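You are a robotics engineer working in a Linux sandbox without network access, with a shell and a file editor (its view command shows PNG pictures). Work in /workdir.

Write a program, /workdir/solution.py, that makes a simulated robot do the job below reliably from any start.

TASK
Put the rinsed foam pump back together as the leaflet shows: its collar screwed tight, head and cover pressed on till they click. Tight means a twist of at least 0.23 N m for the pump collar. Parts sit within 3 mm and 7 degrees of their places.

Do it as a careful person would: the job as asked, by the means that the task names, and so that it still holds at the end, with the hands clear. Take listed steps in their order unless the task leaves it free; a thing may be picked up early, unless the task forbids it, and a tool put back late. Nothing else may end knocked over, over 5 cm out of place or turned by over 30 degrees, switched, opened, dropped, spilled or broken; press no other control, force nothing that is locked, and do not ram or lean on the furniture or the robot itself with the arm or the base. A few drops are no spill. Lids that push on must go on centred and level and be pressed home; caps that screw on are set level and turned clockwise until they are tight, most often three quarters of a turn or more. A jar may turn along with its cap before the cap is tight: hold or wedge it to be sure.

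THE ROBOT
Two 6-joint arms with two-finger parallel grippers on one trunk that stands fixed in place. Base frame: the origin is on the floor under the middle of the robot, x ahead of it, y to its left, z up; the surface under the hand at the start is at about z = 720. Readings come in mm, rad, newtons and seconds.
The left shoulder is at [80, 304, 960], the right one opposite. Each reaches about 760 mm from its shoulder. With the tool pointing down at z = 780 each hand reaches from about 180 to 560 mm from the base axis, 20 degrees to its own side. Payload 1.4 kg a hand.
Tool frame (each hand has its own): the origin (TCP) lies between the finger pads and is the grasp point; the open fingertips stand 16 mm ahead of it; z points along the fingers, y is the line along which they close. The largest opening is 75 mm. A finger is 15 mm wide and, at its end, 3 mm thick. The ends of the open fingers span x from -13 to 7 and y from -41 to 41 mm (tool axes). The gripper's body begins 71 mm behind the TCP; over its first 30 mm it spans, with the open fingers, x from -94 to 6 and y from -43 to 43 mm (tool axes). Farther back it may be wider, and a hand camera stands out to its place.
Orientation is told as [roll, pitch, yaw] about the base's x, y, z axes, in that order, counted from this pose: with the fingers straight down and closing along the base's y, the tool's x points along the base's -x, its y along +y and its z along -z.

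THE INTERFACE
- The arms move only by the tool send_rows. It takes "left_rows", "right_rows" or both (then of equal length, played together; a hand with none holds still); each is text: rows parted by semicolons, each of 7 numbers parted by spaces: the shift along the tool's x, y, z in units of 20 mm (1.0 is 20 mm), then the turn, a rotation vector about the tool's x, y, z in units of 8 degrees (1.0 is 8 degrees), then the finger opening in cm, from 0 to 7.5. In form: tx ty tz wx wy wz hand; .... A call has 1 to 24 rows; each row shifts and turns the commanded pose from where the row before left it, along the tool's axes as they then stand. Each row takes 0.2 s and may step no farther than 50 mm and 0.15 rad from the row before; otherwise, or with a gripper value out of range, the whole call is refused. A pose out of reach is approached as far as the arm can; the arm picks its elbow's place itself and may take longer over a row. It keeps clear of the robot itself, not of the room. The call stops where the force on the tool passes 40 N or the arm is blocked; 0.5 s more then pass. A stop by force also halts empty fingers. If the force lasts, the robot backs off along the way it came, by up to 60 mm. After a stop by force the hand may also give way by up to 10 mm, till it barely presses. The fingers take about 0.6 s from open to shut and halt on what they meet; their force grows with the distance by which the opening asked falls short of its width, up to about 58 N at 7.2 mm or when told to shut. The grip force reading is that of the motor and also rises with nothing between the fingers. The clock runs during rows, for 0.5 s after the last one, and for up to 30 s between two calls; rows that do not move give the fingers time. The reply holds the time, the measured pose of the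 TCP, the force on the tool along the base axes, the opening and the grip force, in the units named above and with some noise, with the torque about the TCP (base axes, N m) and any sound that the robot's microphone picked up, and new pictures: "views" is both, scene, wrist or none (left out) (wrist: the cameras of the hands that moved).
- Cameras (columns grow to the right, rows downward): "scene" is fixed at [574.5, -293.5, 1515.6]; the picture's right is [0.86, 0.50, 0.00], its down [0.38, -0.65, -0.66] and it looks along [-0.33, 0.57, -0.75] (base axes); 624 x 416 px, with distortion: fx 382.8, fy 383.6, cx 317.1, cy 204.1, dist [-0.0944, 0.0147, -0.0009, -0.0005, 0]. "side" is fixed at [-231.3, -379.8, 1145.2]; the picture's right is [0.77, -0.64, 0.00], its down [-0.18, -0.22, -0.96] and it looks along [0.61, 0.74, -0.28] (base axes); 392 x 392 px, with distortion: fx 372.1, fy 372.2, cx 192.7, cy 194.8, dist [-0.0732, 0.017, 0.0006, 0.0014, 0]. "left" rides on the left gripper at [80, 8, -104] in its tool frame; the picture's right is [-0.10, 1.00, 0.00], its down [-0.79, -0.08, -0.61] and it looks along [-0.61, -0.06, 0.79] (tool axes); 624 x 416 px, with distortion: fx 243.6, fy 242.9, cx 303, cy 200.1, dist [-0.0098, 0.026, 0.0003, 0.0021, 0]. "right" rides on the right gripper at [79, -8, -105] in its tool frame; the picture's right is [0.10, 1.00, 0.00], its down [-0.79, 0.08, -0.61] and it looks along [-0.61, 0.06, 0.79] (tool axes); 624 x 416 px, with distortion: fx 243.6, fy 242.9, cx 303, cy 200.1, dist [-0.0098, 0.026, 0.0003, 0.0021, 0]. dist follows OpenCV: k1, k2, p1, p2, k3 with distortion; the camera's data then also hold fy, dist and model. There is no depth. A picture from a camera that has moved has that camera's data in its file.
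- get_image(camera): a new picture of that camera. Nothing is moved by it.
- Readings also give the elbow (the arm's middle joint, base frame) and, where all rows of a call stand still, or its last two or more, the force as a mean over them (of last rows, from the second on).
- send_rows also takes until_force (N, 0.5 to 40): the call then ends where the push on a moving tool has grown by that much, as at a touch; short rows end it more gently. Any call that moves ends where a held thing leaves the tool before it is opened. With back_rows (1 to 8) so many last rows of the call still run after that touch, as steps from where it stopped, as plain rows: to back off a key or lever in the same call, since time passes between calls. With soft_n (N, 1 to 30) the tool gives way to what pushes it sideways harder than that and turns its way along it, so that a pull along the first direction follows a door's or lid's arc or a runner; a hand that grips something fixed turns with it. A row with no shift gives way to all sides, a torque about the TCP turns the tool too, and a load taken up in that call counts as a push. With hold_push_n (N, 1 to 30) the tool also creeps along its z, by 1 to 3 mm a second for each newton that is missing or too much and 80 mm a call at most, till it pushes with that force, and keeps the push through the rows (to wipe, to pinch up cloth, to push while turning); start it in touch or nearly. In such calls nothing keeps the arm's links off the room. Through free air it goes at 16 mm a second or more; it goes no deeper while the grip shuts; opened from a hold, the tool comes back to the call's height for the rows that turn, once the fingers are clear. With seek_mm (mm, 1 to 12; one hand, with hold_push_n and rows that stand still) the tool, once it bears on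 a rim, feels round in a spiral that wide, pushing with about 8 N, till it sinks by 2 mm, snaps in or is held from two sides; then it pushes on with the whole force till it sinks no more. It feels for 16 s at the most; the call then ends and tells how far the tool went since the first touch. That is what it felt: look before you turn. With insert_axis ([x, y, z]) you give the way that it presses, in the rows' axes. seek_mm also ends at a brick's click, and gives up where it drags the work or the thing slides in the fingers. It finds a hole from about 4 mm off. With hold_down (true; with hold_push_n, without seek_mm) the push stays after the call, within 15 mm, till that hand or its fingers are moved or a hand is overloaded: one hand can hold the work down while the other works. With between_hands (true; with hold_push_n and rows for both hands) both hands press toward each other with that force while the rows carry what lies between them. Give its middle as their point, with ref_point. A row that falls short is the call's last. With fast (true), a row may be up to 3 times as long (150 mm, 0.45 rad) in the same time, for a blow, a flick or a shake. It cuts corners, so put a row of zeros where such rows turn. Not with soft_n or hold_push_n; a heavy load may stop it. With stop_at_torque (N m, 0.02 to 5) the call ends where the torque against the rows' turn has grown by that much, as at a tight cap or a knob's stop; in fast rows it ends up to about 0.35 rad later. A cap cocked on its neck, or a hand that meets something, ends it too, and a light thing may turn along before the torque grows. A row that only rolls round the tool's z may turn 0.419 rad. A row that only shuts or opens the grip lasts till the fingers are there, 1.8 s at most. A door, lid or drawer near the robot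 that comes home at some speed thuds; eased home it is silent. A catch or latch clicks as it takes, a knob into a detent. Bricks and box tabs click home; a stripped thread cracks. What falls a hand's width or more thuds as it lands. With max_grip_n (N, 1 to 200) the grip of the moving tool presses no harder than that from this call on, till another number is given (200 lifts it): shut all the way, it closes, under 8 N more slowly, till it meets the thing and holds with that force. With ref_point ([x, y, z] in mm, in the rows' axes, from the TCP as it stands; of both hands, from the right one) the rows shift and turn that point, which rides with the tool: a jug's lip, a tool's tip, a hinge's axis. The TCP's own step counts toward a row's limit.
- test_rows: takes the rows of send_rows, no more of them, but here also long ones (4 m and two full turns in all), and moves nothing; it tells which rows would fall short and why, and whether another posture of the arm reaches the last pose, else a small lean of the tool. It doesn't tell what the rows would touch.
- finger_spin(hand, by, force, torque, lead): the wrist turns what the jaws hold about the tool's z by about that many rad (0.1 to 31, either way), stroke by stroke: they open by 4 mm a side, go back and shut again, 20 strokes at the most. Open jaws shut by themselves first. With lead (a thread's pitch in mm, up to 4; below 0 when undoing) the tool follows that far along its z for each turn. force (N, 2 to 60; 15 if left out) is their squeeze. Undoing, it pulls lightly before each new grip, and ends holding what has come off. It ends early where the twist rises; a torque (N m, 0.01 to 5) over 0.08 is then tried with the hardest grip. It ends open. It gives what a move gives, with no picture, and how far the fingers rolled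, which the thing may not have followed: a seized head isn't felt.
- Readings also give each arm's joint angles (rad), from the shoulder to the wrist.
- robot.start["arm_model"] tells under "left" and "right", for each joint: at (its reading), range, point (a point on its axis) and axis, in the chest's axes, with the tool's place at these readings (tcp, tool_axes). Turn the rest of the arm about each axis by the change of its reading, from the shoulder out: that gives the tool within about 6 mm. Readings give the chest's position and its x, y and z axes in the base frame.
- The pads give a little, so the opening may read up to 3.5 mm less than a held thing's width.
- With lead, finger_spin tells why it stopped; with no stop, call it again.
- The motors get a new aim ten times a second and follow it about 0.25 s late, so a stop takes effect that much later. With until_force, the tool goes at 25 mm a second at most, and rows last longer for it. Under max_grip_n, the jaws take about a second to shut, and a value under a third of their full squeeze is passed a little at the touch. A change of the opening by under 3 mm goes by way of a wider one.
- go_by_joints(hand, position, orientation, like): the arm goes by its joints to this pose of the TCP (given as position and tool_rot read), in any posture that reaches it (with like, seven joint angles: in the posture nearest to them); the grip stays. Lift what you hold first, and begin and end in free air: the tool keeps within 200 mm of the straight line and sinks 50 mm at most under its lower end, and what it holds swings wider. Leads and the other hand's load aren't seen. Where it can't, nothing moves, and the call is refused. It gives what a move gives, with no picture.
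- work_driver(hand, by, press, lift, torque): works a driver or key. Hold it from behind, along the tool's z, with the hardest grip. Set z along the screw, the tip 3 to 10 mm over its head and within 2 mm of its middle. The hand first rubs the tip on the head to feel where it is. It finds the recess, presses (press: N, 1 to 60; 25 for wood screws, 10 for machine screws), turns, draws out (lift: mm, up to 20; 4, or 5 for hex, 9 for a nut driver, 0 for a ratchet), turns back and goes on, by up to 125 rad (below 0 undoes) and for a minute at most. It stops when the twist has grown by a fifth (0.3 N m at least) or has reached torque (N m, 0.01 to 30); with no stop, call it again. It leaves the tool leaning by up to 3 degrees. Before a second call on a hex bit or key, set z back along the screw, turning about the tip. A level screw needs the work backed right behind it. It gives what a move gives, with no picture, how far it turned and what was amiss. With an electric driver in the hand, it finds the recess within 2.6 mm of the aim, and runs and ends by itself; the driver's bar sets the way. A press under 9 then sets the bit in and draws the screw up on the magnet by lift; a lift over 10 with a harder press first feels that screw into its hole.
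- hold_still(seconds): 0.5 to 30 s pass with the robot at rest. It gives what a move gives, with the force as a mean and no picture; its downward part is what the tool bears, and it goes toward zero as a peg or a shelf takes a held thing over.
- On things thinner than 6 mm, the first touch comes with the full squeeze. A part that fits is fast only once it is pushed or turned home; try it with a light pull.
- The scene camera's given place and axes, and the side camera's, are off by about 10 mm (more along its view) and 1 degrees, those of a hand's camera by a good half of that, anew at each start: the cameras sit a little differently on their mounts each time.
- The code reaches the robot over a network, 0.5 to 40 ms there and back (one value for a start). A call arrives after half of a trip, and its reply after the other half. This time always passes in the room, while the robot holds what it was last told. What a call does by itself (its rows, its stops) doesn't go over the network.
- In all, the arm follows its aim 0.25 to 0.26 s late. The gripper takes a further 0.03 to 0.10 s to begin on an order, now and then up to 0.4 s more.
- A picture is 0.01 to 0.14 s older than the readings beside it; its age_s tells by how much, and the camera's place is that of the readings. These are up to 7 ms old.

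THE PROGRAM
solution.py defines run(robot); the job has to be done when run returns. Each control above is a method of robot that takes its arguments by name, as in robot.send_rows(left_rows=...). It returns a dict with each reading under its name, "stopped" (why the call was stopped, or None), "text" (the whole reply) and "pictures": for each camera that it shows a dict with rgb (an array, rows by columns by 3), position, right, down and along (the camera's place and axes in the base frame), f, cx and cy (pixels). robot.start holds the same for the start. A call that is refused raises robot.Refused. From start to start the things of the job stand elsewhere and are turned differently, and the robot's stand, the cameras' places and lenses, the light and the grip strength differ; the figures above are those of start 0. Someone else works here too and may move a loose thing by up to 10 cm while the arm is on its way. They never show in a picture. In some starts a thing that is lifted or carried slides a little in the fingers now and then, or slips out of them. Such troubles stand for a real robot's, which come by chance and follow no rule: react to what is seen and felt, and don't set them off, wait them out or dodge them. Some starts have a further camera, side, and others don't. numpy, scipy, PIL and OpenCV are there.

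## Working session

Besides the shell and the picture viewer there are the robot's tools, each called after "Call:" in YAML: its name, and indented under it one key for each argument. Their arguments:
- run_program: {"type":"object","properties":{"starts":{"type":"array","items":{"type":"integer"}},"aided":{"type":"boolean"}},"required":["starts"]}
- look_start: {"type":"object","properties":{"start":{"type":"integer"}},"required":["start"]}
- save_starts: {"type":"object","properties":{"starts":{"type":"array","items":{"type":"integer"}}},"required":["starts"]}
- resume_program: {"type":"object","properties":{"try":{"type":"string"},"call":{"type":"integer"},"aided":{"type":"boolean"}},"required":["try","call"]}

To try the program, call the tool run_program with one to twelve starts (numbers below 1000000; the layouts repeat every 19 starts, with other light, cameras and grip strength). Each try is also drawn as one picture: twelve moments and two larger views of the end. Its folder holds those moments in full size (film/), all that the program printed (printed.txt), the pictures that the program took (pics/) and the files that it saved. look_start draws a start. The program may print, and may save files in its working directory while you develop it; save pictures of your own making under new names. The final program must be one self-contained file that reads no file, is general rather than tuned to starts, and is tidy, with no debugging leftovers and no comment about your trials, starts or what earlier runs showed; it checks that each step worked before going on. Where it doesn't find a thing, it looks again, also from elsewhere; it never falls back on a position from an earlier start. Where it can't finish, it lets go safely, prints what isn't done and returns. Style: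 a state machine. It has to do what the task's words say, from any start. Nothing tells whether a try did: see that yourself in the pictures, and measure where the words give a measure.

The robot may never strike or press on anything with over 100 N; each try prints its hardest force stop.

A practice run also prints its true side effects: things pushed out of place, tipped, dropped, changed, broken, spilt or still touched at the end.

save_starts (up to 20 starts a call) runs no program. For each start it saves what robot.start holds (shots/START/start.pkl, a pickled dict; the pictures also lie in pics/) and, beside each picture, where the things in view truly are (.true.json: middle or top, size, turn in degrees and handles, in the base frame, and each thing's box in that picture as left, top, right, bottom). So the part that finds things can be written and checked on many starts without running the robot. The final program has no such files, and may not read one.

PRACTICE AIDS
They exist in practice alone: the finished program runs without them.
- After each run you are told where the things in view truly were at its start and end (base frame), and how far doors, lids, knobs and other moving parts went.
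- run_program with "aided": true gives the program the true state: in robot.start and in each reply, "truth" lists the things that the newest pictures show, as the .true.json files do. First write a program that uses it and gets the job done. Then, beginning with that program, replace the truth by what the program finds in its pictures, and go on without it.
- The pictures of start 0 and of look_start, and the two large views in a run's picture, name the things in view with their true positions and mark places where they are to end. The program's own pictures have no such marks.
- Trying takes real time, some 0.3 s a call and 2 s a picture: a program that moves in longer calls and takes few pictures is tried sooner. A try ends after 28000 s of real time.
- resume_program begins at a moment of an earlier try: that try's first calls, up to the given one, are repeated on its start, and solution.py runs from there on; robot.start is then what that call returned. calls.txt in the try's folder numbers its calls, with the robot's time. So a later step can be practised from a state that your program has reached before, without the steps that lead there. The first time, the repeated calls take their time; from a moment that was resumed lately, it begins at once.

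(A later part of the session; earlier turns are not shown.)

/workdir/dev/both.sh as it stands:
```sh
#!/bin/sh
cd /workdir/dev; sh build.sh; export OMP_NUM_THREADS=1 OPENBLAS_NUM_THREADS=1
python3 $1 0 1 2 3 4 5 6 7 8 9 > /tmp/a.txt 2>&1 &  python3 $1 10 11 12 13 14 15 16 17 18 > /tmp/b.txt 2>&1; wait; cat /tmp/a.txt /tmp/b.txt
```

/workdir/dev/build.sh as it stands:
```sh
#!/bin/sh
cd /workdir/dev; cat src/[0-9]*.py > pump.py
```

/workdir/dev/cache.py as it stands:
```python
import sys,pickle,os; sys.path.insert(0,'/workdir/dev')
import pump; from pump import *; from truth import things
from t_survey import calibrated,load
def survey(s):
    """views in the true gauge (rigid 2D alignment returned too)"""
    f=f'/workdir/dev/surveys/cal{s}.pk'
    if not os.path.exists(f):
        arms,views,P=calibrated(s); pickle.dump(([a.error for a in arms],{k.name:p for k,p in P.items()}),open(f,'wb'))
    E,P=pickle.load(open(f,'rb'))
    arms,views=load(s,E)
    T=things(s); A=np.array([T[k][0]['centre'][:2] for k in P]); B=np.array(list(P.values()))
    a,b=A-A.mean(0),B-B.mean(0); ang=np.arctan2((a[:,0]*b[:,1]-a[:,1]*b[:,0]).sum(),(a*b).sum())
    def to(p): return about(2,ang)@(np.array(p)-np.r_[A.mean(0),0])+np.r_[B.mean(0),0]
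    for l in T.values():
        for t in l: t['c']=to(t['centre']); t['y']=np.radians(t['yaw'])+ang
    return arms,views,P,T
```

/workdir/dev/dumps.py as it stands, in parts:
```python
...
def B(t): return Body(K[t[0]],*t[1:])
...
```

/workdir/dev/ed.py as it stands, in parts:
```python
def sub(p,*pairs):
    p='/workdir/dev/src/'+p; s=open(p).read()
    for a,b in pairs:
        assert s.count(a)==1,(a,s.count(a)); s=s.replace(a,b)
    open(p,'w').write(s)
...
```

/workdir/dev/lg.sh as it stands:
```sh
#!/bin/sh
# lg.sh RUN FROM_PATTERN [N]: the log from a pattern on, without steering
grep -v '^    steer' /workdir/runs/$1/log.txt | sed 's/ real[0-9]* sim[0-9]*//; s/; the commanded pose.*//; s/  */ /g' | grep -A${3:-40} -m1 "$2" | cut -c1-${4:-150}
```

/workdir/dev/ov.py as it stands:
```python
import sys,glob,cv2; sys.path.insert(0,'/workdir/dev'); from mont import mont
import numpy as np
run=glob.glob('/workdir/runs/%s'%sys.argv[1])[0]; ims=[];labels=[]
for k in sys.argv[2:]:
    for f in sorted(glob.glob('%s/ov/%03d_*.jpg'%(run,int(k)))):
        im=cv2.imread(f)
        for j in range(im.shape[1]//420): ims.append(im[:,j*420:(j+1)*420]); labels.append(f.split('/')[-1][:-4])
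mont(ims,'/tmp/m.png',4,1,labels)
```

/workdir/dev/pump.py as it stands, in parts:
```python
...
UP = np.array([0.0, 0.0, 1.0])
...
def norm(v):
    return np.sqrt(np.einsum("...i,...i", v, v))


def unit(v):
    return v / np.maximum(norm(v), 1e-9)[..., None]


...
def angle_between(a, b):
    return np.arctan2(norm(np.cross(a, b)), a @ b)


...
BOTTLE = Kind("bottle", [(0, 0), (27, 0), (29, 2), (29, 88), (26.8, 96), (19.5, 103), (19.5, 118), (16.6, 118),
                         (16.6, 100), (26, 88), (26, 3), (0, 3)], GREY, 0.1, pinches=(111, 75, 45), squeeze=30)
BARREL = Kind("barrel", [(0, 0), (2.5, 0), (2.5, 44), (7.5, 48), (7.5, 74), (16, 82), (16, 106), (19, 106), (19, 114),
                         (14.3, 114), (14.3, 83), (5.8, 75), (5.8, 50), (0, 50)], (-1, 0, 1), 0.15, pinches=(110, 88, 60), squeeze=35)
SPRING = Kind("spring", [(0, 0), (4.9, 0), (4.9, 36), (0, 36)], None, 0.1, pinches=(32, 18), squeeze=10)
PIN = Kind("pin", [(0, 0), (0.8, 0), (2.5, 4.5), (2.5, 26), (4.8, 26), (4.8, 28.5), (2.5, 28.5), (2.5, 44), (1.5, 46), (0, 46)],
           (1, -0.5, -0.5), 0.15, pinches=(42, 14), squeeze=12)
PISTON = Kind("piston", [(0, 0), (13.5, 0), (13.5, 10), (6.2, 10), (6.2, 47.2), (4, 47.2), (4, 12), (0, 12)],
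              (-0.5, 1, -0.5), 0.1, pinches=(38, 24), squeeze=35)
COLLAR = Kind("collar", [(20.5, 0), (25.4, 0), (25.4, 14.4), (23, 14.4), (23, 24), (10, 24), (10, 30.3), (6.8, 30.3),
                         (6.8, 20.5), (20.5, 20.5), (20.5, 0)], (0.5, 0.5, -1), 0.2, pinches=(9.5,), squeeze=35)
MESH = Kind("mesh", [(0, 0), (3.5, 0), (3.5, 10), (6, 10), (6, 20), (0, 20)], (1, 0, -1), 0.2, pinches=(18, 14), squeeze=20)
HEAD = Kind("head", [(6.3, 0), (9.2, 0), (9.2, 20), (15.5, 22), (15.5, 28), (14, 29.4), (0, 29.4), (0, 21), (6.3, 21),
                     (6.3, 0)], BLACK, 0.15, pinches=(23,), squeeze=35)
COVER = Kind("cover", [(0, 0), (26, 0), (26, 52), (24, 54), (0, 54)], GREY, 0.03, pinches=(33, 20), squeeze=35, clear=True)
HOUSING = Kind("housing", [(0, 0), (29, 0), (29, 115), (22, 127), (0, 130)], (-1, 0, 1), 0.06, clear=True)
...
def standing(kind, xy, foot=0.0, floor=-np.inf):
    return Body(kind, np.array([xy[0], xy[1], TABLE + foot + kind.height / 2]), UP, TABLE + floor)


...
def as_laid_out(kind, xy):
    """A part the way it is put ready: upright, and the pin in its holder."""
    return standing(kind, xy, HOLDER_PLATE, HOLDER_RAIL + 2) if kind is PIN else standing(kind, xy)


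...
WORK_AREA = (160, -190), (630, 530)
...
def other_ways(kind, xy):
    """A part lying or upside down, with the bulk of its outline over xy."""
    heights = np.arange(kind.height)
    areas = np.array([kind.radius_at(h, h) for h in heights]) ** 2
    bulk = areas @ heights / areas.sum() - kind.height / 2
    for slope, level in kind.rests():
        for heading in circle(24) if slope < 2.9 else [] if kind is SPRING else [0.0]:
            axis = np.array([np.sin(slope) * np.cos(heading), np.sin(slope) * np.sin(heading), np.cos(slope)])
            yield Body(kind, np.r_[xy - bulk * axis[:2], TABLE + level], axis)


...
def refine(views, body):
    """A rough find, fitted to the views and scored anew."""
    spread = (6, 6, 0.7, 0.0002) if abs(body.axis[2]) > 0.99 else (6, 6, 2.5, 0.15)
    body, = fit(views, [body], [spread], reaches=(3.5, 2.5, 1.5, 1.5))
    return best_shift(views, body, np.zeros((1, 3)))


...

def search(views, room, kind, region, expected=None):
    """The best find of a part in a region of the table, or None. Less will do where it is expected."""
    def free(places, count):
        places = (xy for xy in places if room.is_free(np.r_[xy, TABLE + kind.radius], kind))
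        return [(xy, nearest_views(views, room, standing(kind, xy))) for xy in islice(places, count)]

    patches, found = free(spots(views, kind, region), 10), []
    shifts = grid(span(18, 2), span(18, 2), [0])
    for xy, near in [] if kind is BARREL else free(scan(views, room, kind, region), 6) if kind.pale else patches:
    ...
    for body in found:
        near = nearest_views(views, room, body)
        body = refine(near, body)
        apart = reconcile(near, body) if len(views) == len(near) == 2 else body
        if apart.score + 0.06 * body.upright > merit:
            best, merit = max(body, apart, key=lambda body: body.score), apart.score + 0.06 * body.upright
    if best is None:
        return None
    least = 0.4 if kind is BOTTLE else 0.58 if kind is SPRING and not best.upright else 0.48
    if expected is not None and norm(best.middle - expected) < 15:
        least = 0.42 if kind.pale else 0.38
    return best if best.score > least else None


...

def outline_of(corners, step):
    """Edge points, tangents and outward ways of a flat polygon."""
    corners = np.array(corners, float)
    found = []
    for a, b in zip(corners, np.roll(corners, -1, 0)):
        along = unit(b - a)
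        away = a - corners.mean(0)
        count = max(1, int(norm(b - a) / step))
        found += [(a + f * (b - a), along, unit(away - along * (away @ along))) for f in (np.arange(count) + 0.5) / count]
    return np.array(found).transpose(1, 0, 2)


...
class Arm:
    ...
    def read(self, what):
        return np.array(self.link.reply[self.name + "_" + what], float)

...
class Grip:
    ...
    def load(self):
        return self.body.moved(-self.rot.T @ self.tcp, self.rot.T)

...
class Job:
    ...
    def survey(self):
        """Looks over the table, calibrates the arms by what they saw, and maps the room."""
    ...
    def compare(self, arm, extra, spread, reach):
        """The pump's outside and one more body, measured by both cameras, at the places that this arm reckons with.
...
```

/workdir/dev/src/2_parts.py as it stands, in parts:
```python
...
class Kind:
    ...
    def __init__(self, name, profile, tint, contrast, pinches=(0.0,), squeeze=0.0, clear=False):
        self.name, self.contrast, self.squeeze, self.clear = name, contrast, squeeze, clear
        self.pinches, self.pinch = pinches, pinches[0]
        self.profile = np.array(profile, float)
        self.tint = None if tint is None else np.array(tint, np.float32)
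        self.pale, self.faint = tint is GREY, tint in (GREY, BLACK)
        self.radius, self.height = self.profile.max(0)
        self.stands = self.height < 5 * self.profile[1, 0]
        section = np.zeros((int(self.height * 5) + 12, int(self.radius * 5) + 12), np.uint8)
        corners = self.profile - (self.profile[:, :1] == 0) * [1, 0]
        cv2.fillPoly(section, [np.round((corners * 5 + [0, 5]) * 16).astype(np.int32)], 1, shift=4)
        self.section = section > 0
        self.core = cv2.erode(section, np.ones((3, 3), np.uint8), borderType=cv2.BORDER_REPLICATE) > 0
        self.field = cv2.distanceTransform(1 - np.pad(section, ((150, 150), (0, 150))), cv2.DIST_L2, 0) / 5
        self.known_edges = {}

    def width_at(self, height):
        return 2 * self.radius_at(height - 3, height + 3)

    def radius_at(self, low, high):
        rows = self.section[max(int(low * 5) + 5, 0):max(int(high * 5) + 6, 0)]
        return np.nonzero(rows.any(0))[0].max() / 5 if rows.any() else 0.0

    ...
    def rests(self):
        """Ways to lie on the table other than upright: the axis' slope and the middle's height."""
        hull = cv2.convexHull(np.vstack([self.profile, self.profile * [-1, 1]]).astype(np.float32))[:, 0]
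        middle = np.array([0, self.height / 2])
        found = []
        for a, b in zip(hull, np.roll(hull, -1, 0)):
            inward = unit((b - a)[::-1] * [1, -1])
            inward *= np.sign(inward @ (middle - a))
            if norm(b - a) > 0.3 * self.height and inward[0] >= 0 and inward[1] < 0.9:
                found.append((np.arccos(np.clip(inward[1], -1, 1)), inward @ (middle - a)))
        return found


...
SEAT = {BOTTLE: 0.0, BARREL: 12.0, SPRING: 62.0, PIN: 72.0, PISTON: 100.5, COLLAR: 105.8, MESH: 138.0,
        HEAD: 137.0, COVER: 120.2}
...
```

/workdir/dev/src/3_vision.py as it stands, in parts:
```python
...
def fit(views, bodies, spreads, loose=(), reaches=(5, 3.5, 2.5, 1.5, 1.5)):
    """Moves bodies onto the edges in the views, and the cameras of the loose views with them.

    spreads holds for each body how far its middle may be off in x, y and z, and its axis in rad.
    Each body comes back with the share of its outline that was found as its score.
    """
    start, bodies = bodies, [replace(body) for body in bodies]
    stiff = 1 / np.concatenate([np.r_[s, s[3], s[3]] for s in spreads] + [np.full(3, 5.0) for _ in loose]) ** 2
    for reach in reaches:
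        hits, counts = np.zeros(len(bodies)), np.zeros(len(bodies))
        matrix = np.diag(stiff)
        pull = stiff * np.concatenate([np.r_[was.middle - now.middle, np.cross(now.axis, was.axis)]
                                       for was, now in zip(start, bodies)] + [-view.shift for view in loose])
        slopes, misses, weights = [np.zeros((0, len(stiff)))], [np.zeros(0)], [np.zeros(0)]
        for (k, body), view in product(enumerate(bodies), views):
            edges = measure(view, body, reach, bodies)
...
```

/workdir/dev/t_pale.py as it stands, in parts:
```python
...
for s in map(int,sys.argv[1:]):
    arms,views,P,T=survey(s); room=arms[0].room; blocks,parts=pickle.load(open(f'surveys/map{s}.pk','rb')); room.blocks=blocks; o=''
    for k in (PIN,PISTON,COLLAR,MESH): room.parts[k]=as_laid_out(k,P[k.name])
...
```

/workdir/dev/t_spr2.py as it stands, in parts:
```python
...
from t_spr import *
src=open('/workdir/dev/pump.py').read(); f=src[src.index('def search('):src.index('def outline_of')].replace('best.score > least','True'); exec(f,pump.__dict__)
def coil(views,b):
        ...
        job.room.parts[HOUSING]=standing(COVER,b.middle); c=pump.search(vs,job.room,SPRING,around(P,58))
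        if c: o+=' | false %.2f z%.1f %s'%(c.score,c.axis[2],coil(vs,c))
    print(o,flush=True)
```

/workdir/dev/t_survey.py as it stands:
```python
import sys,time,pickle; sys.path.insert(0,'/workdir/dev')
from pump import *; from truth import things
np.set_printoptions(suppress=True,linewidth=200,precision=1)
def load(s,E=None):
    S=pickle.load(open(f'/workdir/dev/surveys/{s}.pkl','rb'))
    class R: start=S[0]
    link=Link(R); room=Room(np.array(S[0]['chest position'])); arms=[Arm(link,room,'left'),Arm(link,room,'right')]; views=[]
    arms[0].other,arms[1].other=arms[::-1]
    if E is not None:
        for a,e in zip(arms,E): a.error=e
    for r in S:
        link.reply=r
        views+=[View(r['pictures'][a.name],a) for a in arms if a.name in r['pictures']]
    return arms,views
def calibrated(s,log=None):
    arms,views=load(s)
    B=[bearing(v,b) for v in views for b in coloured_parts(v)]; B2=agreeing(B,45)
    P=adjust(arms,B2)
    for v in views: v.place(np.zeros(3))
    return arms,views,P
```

```bash
cd /workdir/dev; cat > t_sv.py <<'EOF'
from cache import *; import time
np.set_printoptions(suppress=True,linewidth=220,precision=1)
src=open('/workdir/dev/pump.py').read(); f=src[src.index('def search('):src.index('def outline_of')].replace('best.score > least','True'); exec(f,pump.__dict__)
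for s in map(int,sys.argv[1:]):
    arms,views,P,T=survey(s); room=arms[0].room; blocks,parts=pickle.load(open(f'surveys/map{s}.pk','rb')); room.blocks=blocks; o=''
    for k in (PIN,PISTON,COLLAR,MESH): room.parts[k]=as_laid_out(k,P[k.name])
    for kind in (BOTTLE,BARREL,HEAD,COVER,SPRING):
        t=time.time(); b=pump.search(views,room,kind,WORK_AREA); tr=T[kind.name][0]; t=time.time()-t
        o+=' | %s %.2f e%.0f a%.0f'%(kind.name[:3],b.score,norm(b.middle-tr['c']),np.degrees(np.arccos(min(1,b.axis[2]))))
        if kind is HEAD:
            room.parts[HOUSING]=standing(HOUSING,tr['c']); c=pump.search(views,room,kind,WORK_AREA); del room.parts[HOUSING]; o+=' false %.2f'%c.score
        room.parts[kind]=b
    print(s,o,flush=True)
EOF
time sh both.sh t_sv.py
```

```text
0  | bot 0.66 e4 a0 | bar 0.89 e1 a81 | hea 0.60 e4 a0 false 0.18 | cov 0.68 e4 a0 | spr 0.78 e1 a0
1  | bot 0.74 e3 a0 | bar 0.74 e2 a82 | hea 0.61 e3 a0 false 0.33 | cov 0.71 e1 a0 | spr 0.85 e1 a0
2  | bot 0.76 e4 a0 | bar 0.87 e5 a81 | hea 0.63 e2 a0 false 0.13 | cov 0.58 e1 a0 | spr 0.83 e1 a0
3  | bot 0.71 e2 a0 | bar 0.85 e1 a80 | hea 0.57 e2 a0 false 0.34 | cov 0.71 e1 a0 | spr 0.86 e2 a0
4  | bot 0.64 e2 a0 | bar 0.73 e1 a80 | hea 0.59 e2 a0 false 0.41 | cov 0.71 e2 a0 | spr 0.84 e0 a0
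5  | bot 0.75 e3 a0 | bar 0.73 e1 a84 | hea 0.59 e1 a0 false 0.27 | cov 0.72 e1 a0 | spr 0.88 e1 a0
6  | bot 0.78 e3 a0 | bar 0.82 e2 a80 | hea 0.63 e5 a0 false 0.19 | cov 0.73 e1 a0 | spr 0.88 e2 a0
7  | bot 0.54 e2 a0 | bar 0.86 e0 a80 | hea 0.59 e3 a0 false 0.16 | cov 0.64 e1 a0 | spr 0.86 e2 a0
8  | bot 0.53 e1 a0 | bar 0.87 e1 a82 | hea 0.60 e3 a0 false 0.13 | cov 0.63 e1 a0 | spr 0.65 e1 a0
9  | bot 0.68 e1 a0 | bar 0.78 e1 a81 | hea 0.61 e5 a0 false 0.12 | cov 0.65 e2 a0 | spr 0.81 e1 a0
10  | bot 0.54 e4 a0 | bar 0.88 e1 a80 | hea 0.52 e4 a0 false 0.15 | cov 0.68 e3 a0 | spr 0.81 e3 a90
11  | bot 0.65 e2 a0 | bar 0.90 e2 a80 | hea 0.62 e2 a0 false 0.27 | cov 0.78 e2 a0 | spr 0.87 e2 a0
12  | bot 0.76 e6 a0 | bar 0.78 e7 a92 | hea 0.55 e3 a0 false 0.12 | cov 0.77 e2 a0 | spr 0.83 e3 a0
13  | bot 0.67 e3 a0 | bar 0.86 e3 a79 | hea 0.64 e3 a0 false 0.14 | cov 0.70 e3 a0 | spr 0.82 e1 a0
14  | bot 0.65 e3 a0 | bar 0.82 e3 a79 | hea 0.54 e3 a0 false 0.21 | cov 0.60 e3 a0 | spr 0.76 e19 a92
15  | bot 0.52 e2 a0 | bar 0.90 e3 a81 | hea 0.59 e1 a0 false 0.19 | cov 0.68 e3 a0 | spr 0.88 e1 a0
16  | bot 0.70 e2 a0 | bar 0.79 e1 a84 | hea 0.62 e3 a0 false 0.23 | cov 0.60 e1 a0 | spr 0.79 e2 a0
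17  | bot 0.64 e4 a0 | bar 0.83 e2 a80 | hea 0.59 e3 a0 false 0.32 | cov 0.67 e2 a0 | spr 0.84 e2 a0
18  | bot 0.78 e2 a0 | bar 0.81 e3 a81 | hea 0.61 e3 a0 false 0.30 | cov 0.67 e1 a0 | spr 0.87 e1 a0
real	4m15.933s
user	8m5.438s
sys	0m2.831s
```

```bash
cd /workdir/dev; sed 's#/workdir/dev/pump.py#/workdir/dev/pump_old.py#' t_sv.py > t_sv2.py; python3 t_sv2.py 14; sh lg.sh 040_start22 'DROPPED mesh' 62 170 | grep -v '^ gap\|align'; sh lg.sh 039_start6 'mesh is not where' 26 170 | grep -v '^ gap\|align'
```

```text
14  | bot 0.65 e3 a0 | bar 0.82 e3 a79 | hea 0.54 e3 a0 false 0.21 | cov 0.60 e3 a0 | spr 0.76 e19 a92
DROPPED mesh row 4 of 15 at [471. 248. 825.] gap 0.0
setback: the mesh left the fingers
RECOVER mesh call428
 051 hunt mesh at [470. 240.] [499.2 210.8 725.1] s0.74 tilt76 T[-5.8 -3.2 -0.9] 90 T [505. 214. 726.]
 053 study(2) [502.7 208.1 724. ] s0.73 tilt89 T[-2.3 -5.9 -2. ] 90
 055 study(2) [502.7 208.4 724.3] s0.75 tilt89 T[-2.3 -5.6 -1.7] 90
FETCH mesh call445
 grip l pinch18 play22 aside0 lean1.35 m1.5 
 056_pick_mesh l d[-0.1 -0.1 -0.7] s0.70 tilt82 T[-2.5 -5.7 -2.4] 90
 057_pick_mesh l d[1.6 0.7 0.2] s0.68 tilt81 T[-0.9 -5. -2.2] 90
INSERT mesh call458
 058_cmp_mesh m0.8/0.4/1.9/0.3 foot170.7 d[ 1.8 -1.1] tilt0.2 lift2.6 bot0.73 pis0.77 col0.84 mes0.35 T foot169 d[ 5. -1.] tilt9
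 059_cmp_mesh m0.9/0.3/1.7/0.1 foot151.9 d[ 0.4 -1.1] tilt0.2 lift1.0 bot0.62 pis0.52 col0.87 mes0.29 T foot151 d[ 2. -1.] tilt9
 caught
 060_cmp_mesh m0.8/0.3/1.8/0.2 foot152.6 d[ 1.8 -0.2] tilt0.1 lift0.4 bot0.59 pis0.50 col0.89 mes0.31 T foot152 d[2. 0.] tilt10
 caught
 061_cmp_mesh m0.9/0.3/1.8/0.1 foot151.7 d[0.2 0.1] tilt0.4 lift1.1 bot0.63 pis0.61 col0.89 mes0.33 T foot151 d[0. 0.] tilt10
 caught
 062_cmp_mesh m0.8/0.3/1.7/0.1 foot153.9 d[-0.2 0.3] tilt0.1 lift1.6 bot0.50 pis0.57 col0.92 mes0.33 T foot152 d[1. 1.] tilt10
 caught
 063_cmp_mesh m0.8/0.3/1.8/0.1 foot153.1 d[ 0.2 -1.3] tilt0.3 lift0.7 bot0.69 pis0.57 col0.92 mes0.24 T foot152 d[1. 0.] tilt10
setback: the mesh is not seen in the fingers
RECOVER mesh call526
INSERT mesh call527
 064_cmp_mesh m1.0/0.4/1.9/0.1 foot167.9 d[0.4 0.8] tilt0.7 lift1.0 bot0.73 pis0.63 col0.87 mes0.27 T foot166 d[0. 0.] tilt10
 065_cmp_mesh m0.9/0.3/1.8/0.1 foot152.1 d[-0.2 -1.6] tilt0.3 lift1.1 bot0.62 pis0.67 col0.92 mes0.31 T foot151 d[ 0. -1.] tilt10
 caught
 066_cmp_mesh m0.9/0.3/1.7/0.2 foot152.1 d[ 0.4 -1.1] tilt0.4 lift0.5 bot0.63 pis0.65 col0.92 mes0.35 T foot150 d[0. 1.] tilt10
 caught
 067_cmp_mesh m0.8/0.3/1.8/0.1 foot151.2 d[-0.5 0.1] tilt0.4 lift0.2 bot0.60 pis0.60 col0.91 mes0.31 T foot150 d[-1. 1.] tilt10
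 caught
 068_cmp_mesh m0.9/0.3/1.7/0.1 foot153.2 d[0.8 0.4] tilt0.3 lift1.8 bot0.66 pis0.53 col0.90 mes0.31 T foot151 d[1. 1.] tilt10
 caught
 069_cmp_mesh m0.9/0.3/1.7/0.1 foot151.1 d[ 0.8 -0.5] tilt0.4 lift0.9 bot0.80 pis0.62 col0.89 mes0.40 T foot149 d[1. 1.] tilt10
 caught
 070_cmp_mesh m0.8/0.3/1.8/0.1 foot153.3 d[0.6 0.3] tilt0.2 lift2.1 bot0.69 pis0.65 col0.91 mes0.31 T foot151 d[0. 2.] tilt10
 caught
setback: the mesh does not go in
RECOVER mesh call601
SET_ASIDE mesh call602
PUT_DOWN mesh call602
 071_seen_mesh l d[-2.3 -1.1 -1. ] s0.74 tilt76 T[-3. -6.4 -1.2] 90
 073 study(2) [387.3 120.2 725.4] s0.68 tilt89 T[-4.7 -3.8 -0.6] 90
FETCH mesh call627
 grip l pinch18 play22 aside0 lean1.35 m1.7 
 074_pick_mesh l d[-0.1 -0.2 0. ] s-0.00 tilt89 T[-100.8 -17. -0.6] 90
setback: the mesh is not where it was
RECOVER mesh call630
 075 hunt mesh at [390. 120.] [481.9 131.3 725.2] s0.67 tilt76 T[-6.1 -5.7 -0.8] 90 T [488. 137. 726.]
 077 study(2) [485.2 131.8 726.1] s0.70 tilt88 T[-2.8 -5.2 0.1] 90
 079 study(2) [484.9 131.1 724.8] s0.78 tilt88 T[-3.1 -5.9 -1.2] 90
FETCH mesh call649
 grip l pinch18 play22 aside0 lean1.20 m1.9 
 080_pick_mesh l d[-1.3 -0.1 -0.5] s0.69 tilt83 T[-4.3 -6. -1.7] 90
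 081_pick_mesh l d[0.4 0.2 1. ] s0.65 tilt83 T[-3.9 -5.7 -0.6] 90
INSERT mesh call661
 082_cmp_mesh m1.0/0.3/1.7/0.4 foot170.6 d[-1.6 -1.4] tilt1.1 lift1.3 bot0.51 pis0.59 col0.94 mes0.47 T foot168 d[-1. 0.] tilt8
 083_cmp_mesh m0.9/0.4/1.6/0.4 foot152.2 d[0.6 0.1] tilt0.7 lift1.7 bot0.49 pis0.52 col0.93 mes0.50 T foot150 d[1. 2.] tilt8
CHECK mesh call690
 084_cmp_mesh m1.2/0.6/1.5/0.7 CHECK 0.7 tilt0.2 bot0.50 pis0.60 col0.94 mes0.70 T 0.0 tilt0
FETCH head call691
setback: the mesh is not where it was
RECOVER mesh call549
 051 hunt mesh at [430. 240.] [358.7 232.1 729.9] s0.70 tilt0 T[17.7 -7.9 3.9] 90 T [341. 240. 726.]
 053 study(2) [361. 230.8 726.2] s0.80 tilt88 T[20. -9.2 0.2] 90
 055 study(2) [361. 231.5 727.6] s0.82 tilt92 T[20. -8.5 1.6] 90
FETCH mesh call566
 grip l pinch18 play22 aside0 lean1.35 m1.7 
 056_pick_mesh l d[ 1.6 0.4 -1.3] s0.76 tilt86 T[21.7 -8.1 0.3] 90
 057_pick_mesh l d[ 1. -0.9 -1.7] s0.75 tilt89 T[22.7 -9. -1.4] 90
INSERT mesh call578
 058_cmp_mesh m1.4/0.6/2.0/0.6 foot164.0 d[ 0.5 -1.4] tilt0.7 lift-3.2 bot0.91 pis0.91 col0.74 mes0.83 T foot163 d[ 1. -2.] tilt2
 059_cmp_mesh m1.5/0.6/2.0/0.5 foot152.1 d[ 1.3 -0.2] tilt0.5 lift-3.7 bot0.93 pis0.92 col0.72 mes0.84 T foot152 d[ 2. -1.] tilt2
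CHECK mesh call603
 060_cmp_mesh m1.4/0.7/1.9/0.7 CHECK -0.1 tilt0.1 bot0.91 pis0.91 col0.79 mes0.94 T 0.0 tilt0
FETCH head call604
 grip l pinch23 play22 aside0 lean0.07 m1.7 
 061_pick_head l d[ 2.8 -0.7 -0.1] s0.60 tilt0 T[ 16.5 -12.2 0.5] 0
 nozzle [-1. 0.2 0. ]
 062_pick_head l d[1.6 0.7 0.1] s0.56 tilt0 T[ 18.1 -11.5 0.6] 0
INSERT head call620
 063_cmp_head m2.0/0.7/2.2/0.5 foot178.0 d[-5.6 -1.4] tilt2.1 lift-0.0 bot0.89 pis0.65 col0.84 mes0.68 hea0.50 T foot180 d[-3. 1.] tilt2
 064_cmp_head m2.1/0.6/2.0/0.3 foot164.5 d[1.3 0.6] tilt0.0 lift0.8 bot0.91 pis0.69 col0.85 mes0.72 hea0.68 T foot164 d[3. 2.] tilt2
 [644] heard: snap
CHECK head call651
 065_cmp_head m2.0/0.7/0.9/0.3 CHECK -0.3 tilt1.8 bot0.91 pis0.00 col0.94 mes0.00 hea0.65 T 0.3 tilt1
```

```bash
cd /workdir/dev; cat > e1.py <<'EOF'
from ed import *
sub('2_parts.py',('''            if norm(b - a) > 0.3 * self.height and inward[0] >= 0 and inward[1] < 0.9:
''','''            steady = 0 < (middle + [0, self.bulk] - a) @ unit(b - a) < norm(b - a)
            if steady and norm(b - a) > 0.3 * self.height and inward[0] >= 0 and inward[1] < 0.9:
'''),
('''        self.known_edges = {}
''','''        self.known_edges = {}
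        heights = np.arange(0.5, self.height)
        self.bulk = np.average(heights, weights=[self.radius_at(h, h) ** 2 for h in heights]) - self.height / 2
'''))
sub('4_room.py',('''    heights = np.arange(kind.height)
    areas = np.array([kind.radius_at(h, h) for h in heights]) ** 2
    bulk = areas @ heights / areas.sum() - kind.height / 2
''',''),('xy - bulk * axis','xy - kind.bulk * axis'),
('''else (6, 6, 2.5, 0.15)
''','''else (6, 6, 2.5, 0.15 if len(views) > 1 else 0.02, 0.15)
'''),
('''    least = 0.4 if kind is BOTTLE else 0.58 if kind is SPRING and not best.upright else 0.48
''','''    least = 0.58 if kind is SPRING and not best.upright else {BOTTLE: 0.4, HEAD: 0.44}.get(kind, 0.48)
'''))
sub('3_vision.py',('np.r_[s, s[3], s[3]]','np.r_[s[:4], s[3], s[-1]]'),
('''    spreads holds for each body how far its middle may be off in x, y and z, and its axis in rad.
''','''    spreads holds for each body how far its middle may be off in x, y and z, and its axis in rad
    (then, if that differs, its heading).
'''))
EOF
python3 e1.py; sh build.sh; python3 -c "
from pump import *
import pump_old
for k,o in zip(SEAT,pump_old.SEAT): print(k.name,[round(np.degrees(s)) for s,_ in k.rests()],[round(np.degrees(s)) for s,_ in o.rests()])"
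cat t_cmp.py | head -30
cat > t_tilt.py <<'EOF'
import os; os.environ['OMP_NUM_THREADS']=os.environ['OPENBLAS_NUM_THREADS']='1'
from t_cage import *
fs=[f for f in sorted(glob.glob('/workdir/runs/03[89]*/ov/*_cmp_*.jpg')+glob.glob('/workdir/runs/040*/ov/*_cmp_*.jpg'))]
last=None;n=0
for f in fs:
    run=f.split('/')[-3]; k=int(f.split('/')[-1][:3]); d=pickle.load(open(f'/workdir/runs/{run}/ov/{k:03d}_.pkl','rb'))
    if not d['args'] or d['args'][1][1]!=13: continue
    n+=1
    if n%2!=int(sys.argv[1]): continue
    name=d['args'][0][0]; o=[]
    if name not in d['T']: continue
    for sp in (0.04,0.15):
        job,d=load(run,k); extra=B(d['args'][0])
        try: b=job.compare(job.hand,extra,(2.5,2.5,2.5,sp),13)[extra.kind]
        except Setback: continue
        o.append('%4.1f s%.2f'%(np.degrees(angle_between(b.axis,UP)),b.score))
    print(name,run[2:],k,'T',d['T'][name]['tilt'],'|',*o,flush=True)
EOF
(python3 t_tilt.py 0 > /tmp/a.txt 2>&1 & python3 t_tilt.py 1 > /tmp/b.txt 2>&1; wait); cat /tmp/a.txt /tmp/b.txt | sort | awk '{printf "%s T%s %s/%s %s/%s; ", ($1!=p?"\n"$1:""), $5,$7,substr($8,2),$9,substr($10,2); p=$1}'
```

```text
bottle [180, 90] [180, 90]
barrel [180] [180, 81]
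spring [90] [90]
pin [84] [98, 84]
piston [101] [101]
collar [180, 104, 90] [180, 154, 104, 90]
mesh [180, 90] [180, 90, 76]
head [180, 74] [180, 74]
cover [180, 90] [180, 90]
from dumps import *; import devrun,time
ims=[]; labels=[]
def tr(what,*a):
    if what=='merits': print('   merits',a[0].round(2).tolist(),*a[1:])
    if what=='compare':
        own,side,bodies=a; bs=[b.moved(own.shift) for b in bodies.values()]; ims.extend([devrun.overlay(own,bs),devrun.overlay(side,bs)]); labels.extend([d['name']]*2)
pump.trace=tr
for arg in sys.argv[1:]:
  run,ks=arg.split(':')
  for k in ks.split(','):
    job,d=load(run,int(k)); arm=job.hand; t0=time.time()
    try:
        b=job.compare(arm,arm.held()[0],(2.5,2.5,2.5,0.04),13) if arm.load else job.compare(arm,standing(d['seen'][-1].kind,job.spot,SEAT[d['seen'][-1].kind]),(1,1,3,0.03),13)
    except Setback as e: print(d['name'],e); continue
    held=list(b.values())[-1]; rec=b[JOINTS[held.kind].receiver]; o=rec.at(rec.kind.height)-(SEAT[rec.kind]+rec.kind.height)*UP; T=d['T']; t=T.get(held.kind.name)
    print(d['name'],'foot%.1f d%s tilt%.1f lift%.1f off%s'%((held.at(0)-o)[2],(o-held.middle)[:2],np.degrees(angle_between(held.axis,UP)),job.height_error,arm.other.offset),' '.join('%s%.2f'%(k.name[:3],x.score) for k,x in b.items()),t and 'T foot%.0f d%s tilt%s'%(t['centre'][2]-720-held.kind.height/2,np.subtract(T['bottle']['centre'],t['centre'])[:2],t['tilt']),'t%.1f'%(time.time()-t0))
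mont(ims,'/tmp/m.png',4,1,labels)

barrel T3 2.6/0.68 2.7/0.68;  T2 1.5/0.87 1.5/0.86;  T4 4.1/0.78 4.2/0.78;  T1 0.8/0.93 0.8/0.93;  T3 2.9/0.74 3.0/0.72;  T3 3.6/0.90 3.6/0.89;  T2 2.2/0.90 2.2/0.90;  T5 2.5/0.97 3.3/0.97;  T2 2.3/0.68 2.3/0.68;  T2 2.4/0.87 2.5/0.87;  T2 1.5/0.70 1.5/0.71;  T1 1.7/0.97 2.3/0.97;  T3 3.1/0.66 3.2/0.67;  T2 2.4/0.91 2.4/0.91;  T3 2.3/0.67 2.4/0.68;  T6 1.6/0.90 2.5/0.91;  T7 1.5/0.90 2.9/0.93;  T7 0.9/0.85 1.7/0.88;  T8 1.6/0.81 2.3/0.85;  T7 1.7/0.97 1.8/0.97;  T10 0.3/0.93 0.3/0.92;  T3 1.2/0.90 1.5/0.87;  T1 0.7/0.93 0.7/0.93;  T2 1.0/0.83 1.0/0.83;  T0 0.2/0.97 0.2/0.97;  T1 1.1/0.89 1.3/0.90; 
collar T1 1.1/0.58 2.0/0.63;  T2 1.0/0.82 1.0/0.82;  T1 2.5/0.83 3.3/0.83;  T1 1.8/0.70 1.9/0.70;  T4 4.1/0.81 4.5/0.81;  T1 0.4/0.61 1.2/0.63;  T2 0.9/0.87 1.4/0.89;  T3 3.5/0.58 3.4/0.69;  T2 2.0/0.54 3.7/0.59;  T2 0.7/0.93 0.6/0.93;  T1 2.0/0.88 2.1/0.89;  T1 1.0/0.98 1.2/0.98;  T3 1.1/0.88 1.2/0.88;  T1 0.6/0.83 0.6/0.83;  T1 0.7/0.97 0.9/0.96;  T5 3.6/0.84 3.9/0.82;  T3 2.5/0.54 2.9/0.52;  T1 1.7/0.93 2.2/0.93;  T2 1.9/0.64 2.0/0.65;  T1 1.6/0.89 1.7/0.89;  T1 0.3/0.95 0.4/0.95; 
cover T1 1.4/0.78 1.7/0.78;  T2 2.7/0.76 3.7/0.68;  T1 1.0/0.87 1.0/0.86;  T2 2.1/0.82 2.4/0.81;  T2 1.9/0.79 1.9/0.78;  T1 1.0/0.73 1.1/0.71;  T2 1.2/0.62 1.3/0.63;  T0 0.5/0.88 0.7/0.88;  T1 1.3/0.62 1.4/0.62;  T0 0.2/0.76 0.2/0.77;  T1 2.1/0.69 3.0/0.66;  T1 1.8/0.73 2.0/0.75;  T3 3.6/0.81 4.0/0.81;  T0 0.4/0.71 0.6/0.74;  T1 1.0/0.89 1.0/0.88; 
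head T2 1.1/0.83 1.3/0.83;  T4 3.4/0.77 4.0/0.77;  T2 1.0/0.93 1.1/0.92;  T3 1.6/0.89 1.9/0.89;  T1 0.7/0.81 0.8/0.81;  T2 1.1/0.63 1.6/0.64;  T1 0.4/0.74 0.6/0.72;  T1 0.7/0.58 1.2/0.58;  T2 1.0/0.70 1.1/0.69;  T2 0.7/0.90 1.0/0.90;  T2 0.5/0.56 0.9/0.53;  T2 0.6/0.85 1.9/0.85;  T3 2.0/0.76 3.5/0.71;  T2 0.9/0.86 1.0/0.86;  T2 2.1/0.50 2.7/0.48; 
mesh T9 0.2/0.35 2.0/0.38;  T10 0.7/0.27 1.9/0.24;  T8 1.1/0.47 4.8/0.56;  T2 1.0/0.78 2.3/0.78;  T2 0.9/0.42 8.7/0.65;  T1 0.9/0.61 3.0/0.57;  T1 1.3/0.48 5.4/0.71;  T1 0.7/0.46 11.4/0.73;  T13 1.5/0.75 7.5/0.85;  T1 0.6/0.55 9.9/0.67;  T1 1.1/0.38 5.4/0.52;  T1 0.2/0.65 11.1/0.61;  T1 0.9/0.62 5.7/0.54;  T2 1.0/0.64 3.3/0.68;  T0 0.3/0.75 2.0/0.81;  T1 0.5/0.54 4.9/0.71;  T2 0.7/0.83 2.4/0.87; 
pin T2 0.2/0.79 2.0/0.86;  T8 5.2/0.86 8.0/0.91;  T1 0.7/0.95 0.8/0.95;  T1 0.7/0.96 0.8/0.96;  T4 1.8/0.73 3.5/0.82;  T0 0.8/0.89 1.3/0.86;  T3 1.7/0.94 2.1/0.93;  T0 0.2/0.92 0.2/0.92;  T4 2.6/0.86 3.0/0.86;  T1 1.3/0.96 1.5/0.94;  T2 0.8/0.87 0.8/0.87;  T2 0.5/0.94 0.6/0.94;  T1 0.9/0.95 1.1/0.95;  T1 1.0/0.93 0.9/0.93;  T1 1.1/0.90 1.3/0.90;  T2 1.9/0.91 2.8/0.91;  T1 0.2/0.96 0.3/0.96;  T1 1.1/0.93 2.0/0.92;  T1 0.4/0.96 0.4/0.96;  T2 1.4/0.93 1.4/0.92; 
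piston T2 1.2/0.89 1.6/0.90;  T1 1.5/0.89 1.8/0.86;  T1 1.5/0.79 2.2/0.77;  T0 0.4/0.79 0.5/0.79;  T2 1.4/0.86 2.3/0.85;  T2 2.5/0.77 3.3/0.71;  T0 1.4/0.70 1.7/0.70;  T1 1.6/0.82 2.2/0.83;  T0 0.7/0.78 0.8/0.78;  T3 0.6/0.84 0.7/0.84;  T1 1.0/0.97 1.1/0.98;  T3 2.1/0.84 2.7/0.83;  T0 1.6/0.83 1.8/0.82;  T2 2.9/0.82 3.9/0.80;  T0 1.4/0.79 1.5/0.79;  T1 1.6/0.72 1.8/0.72;  T1 0.9/0.84 1.1/0.86;  T2 2.3/0.86 2.7/0.87;  T1 1.7/0.84 2.0/0.83;  T1 0.4/0.93 0.8/0.93; 
spring T3 1.0/0.62 2.2/0.58;  T1 0.8/0.63 1.7/0.63;  T2 0.9/0.63 3.4/0.69;  T0 0.7/0.54 5.4/0.55;  T2 0.6/0.62 3.0/0.61;  T178 1.8/0.60 2.7/0.60;  T1 0.2/0.57 7.3/0.54;  T1 0.5/0.46 3.1/0.33;  T5 0.5/0.66 2.1/0.67;  T1 0.7/0.44 2.5/0.42;  T1 0.4/0.58 1.6/0.62;  T1 2.1/0.54 5.8/0.60;  T1 0.6/0.53 2.0/0.56;  T1 0.1/0.65 0.7/0.63;  T1 0.6/0.51 1.5/0.50;  T2 1.1/0.78 1.4/0.81;  T1 2.2/0.39 4.7/0.42;  T1 0.3/0.53 3.0/0.59;  T1 1.7/0.55 4.3/0.48; 
```

```bash
cd /workdir/dev; sed -i 's/if steady and norm(b - a) > 0.3 \* self.height/if steady and norm(b - a) > 0.15 * self.height/' src/2_parts.py; sh build.sh; python3 -c "
from pump import *
for k in SEAT: print(k.name,[(round(np.degrees(s)),round(float(l),1)) for s,l in k.rests()],end='; ')"; echo; cat /tmp/a.txt /tmp/b.txt | sort | awk '$5>5 && $5<100'; sh lg.sh 039_start13 'FETCH barrel' 34 170
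```

```text
bottle [(180, 59.0), (90, 29.0)]; barrel [(180, 57.0), (83, 12.8)]; spring [(180, 18.0), (90, 4.9)]; pin [(84, 4.5)]; piston [(180, 23.6), (101, 10.6)]; collar [(180, 15.1), (104, 24.5), (90, 25.4)]; mesh [(180, 10.0), (90, 6.0)]; head [(180, 14.7), (74, 12.9)]; cover [(180, 27.0), (90, 26.0)]; 
barrel 9_start13 18 T 6 |  1.6 s0.90  2.5 s0.91
barrel 9_start13 28 T 7 |  1.5 s0.90  2.9 s0.93
barrel 9_start13 38 T 7 |  0.9 s0.85  1.7 s0.88
barrel 9_start13 48 T 8 |  1.6 s0.81  2.3 s0.85
barrel 9_start13 58 T 7 |  1.7 s0.97  1.8 s0.97
barrel 9_start13 68 T 10 |  0.3 s0.93  0.3 s0.92
mesh 0_start22 58 T 9 |  0.2 s0.35  2.0 s0.38
mesh 0_start22 64 T 10 |  0.7 s0.27  1.9 s0.24
mesh 0_start22 82 T 8 |  1.1 s0.47  4.8 s0.56
mesh 8_start4 57 T 13 |  1.5 s0.75  7.5 s0.85
pin 0_start20 28 T 8 |  5.2 s0.86  8.0 s0.91
FETCH barrel call69
 grip l pinch110 play22 aside0 lean0.90 m1.9 
 006_pick_barrel l d[ 7.7 3.9 -2.3] s0.58 tilt78 T[ 8.1 4.5 -4.6] 80
 007_pick_barrel l d[ 3. 1.7 -0.8] s0.43 tilt78 T[11.1 6.3 -5.4] 80
 gap 36.9 38.0
INSERT barrel call83
 008_cmp_barrel m0.9/0.8/0.6/0.6 foot146.1 d[ 6.6 -1.4] tilt1.2 lift-4.0 bot0.65 bar0.90 T foot143 d[ 8. -1.] tilt3
 009_cmp_barrel m0.9/0.8/0.6/0.6 foot131.6 d[ 1.2 -1. ] tilt0.9 lift-3.8 bot0.67 bar0.85 T foot128 d[ 1. -1.] tilt2
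 010_cmp_barrel m0.9/0.8/0.4/0.5 foot42.4 d[0.8 4.5] tilt1.3 lift-2.9 bot0.73 bar0.79 T foot37 d[0. 3.] tilt2
 caught
 011_cmp_barrel m1.0/0.8/0.4/0.5 foot36.8 d[-0.3 -2.2] tilt0.5 lift-8.0 bot0.78 bar0.74 T foot36 d[-2. -3.] tilt1
 caught
 012_cmp_barrel m1.0/0.8/0.4/0.5 foot39.7 d[ 1. -0.5] tilt1.1 lift-7.6 bot0.77 bar0.76 T foot39 d[-1. -2.] tilt2
 caught
 013_cmp_barrel m1.0/0.8/0.5/0.5 foot40.8 d[ 0.3 -0.8] tilt0.9 lift-7.6 bot0.78 bar0.82 T foot40 d[-2. -2.] tilt3
 caught
 014_cmp_barrel m1.0/0.8/0.4/0.5 foot40.2 d[ 0.1 -0.8] tilt0.3 lift-8.0 bot0.76 bar0.77 T foot40 d[-2. -3.] tilt4
 caught
 015_cmp_barrel m1.0/0.8/0.4/0.5 foot40.6 d[ 0.9 -0.7] tilt0.6 lift-7.7 bot0.79 bar0.82 T foot40 d[-2. -2.] tilt4
 caught
 016_cmp_barrel m1.0/0.8/0.4/0.5 foot39.6 d[ 1.2 -1.1] tilt0.5 lift-8.1 bot0.75 bar0.84 T foot40 d[-3. -3.] tilt5
 caught
 017_cmp_barrel m0.9/0.8/0.4/0.5 foot40.7 d[ 0.7 -0.7] tilt0.3 lift-6.7 bot0.71 bar0.91 T foot40 d[-4. -3.] tilt5
 caught
setback: the barrel does not go in
RECOVER barrel call181
INSERT barrel call182
 018_cmp_barrel m0.8/0.8/0.4/0.7 foot136.7 d[-5. -2.6] tilt1.6 lift-3.1 bot0.76 bar0.90 T foot134 d[-5. -4.] tilt6
 019_cmp_barrel m0.8/0.8/0.4/0.6 foot132.1 d[-0.8 -1.4] tilt0.9 lift-3.3 bot0.78 bar0.90 T foot129 d[ 0. -3.] tilt5
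 020_cmp_barrel m1.0/0.8/0.3/0.5 foot38.5 d[4.4 3.1] tilt1.4 lift-6.4 bot0.82 bar0.92 T foot38 d[2. 1.] tilt3
 caught
 021_cmp_barrel m1.0/0.8/0.3/0.5 foot39.9 d[ 0.9 -1.2] tilt1.2 lift-7.0 bot0.80 bar0.91 T foot40 d[-3. -5.] tilt4
 caught
 022_cmp_barrel m0.9/0.8/0.3/0.5 foot40.2 d[ 1. -0.1] tilt0.3 lift-6.6 bot0.75 bar0.86 T foot40 d[-3. -3.] tilt5
 caught
```

```bash
cd /workdir/dev; python3 ov.py 039_start13 9 17 28 68
```

```text
(no output)
```

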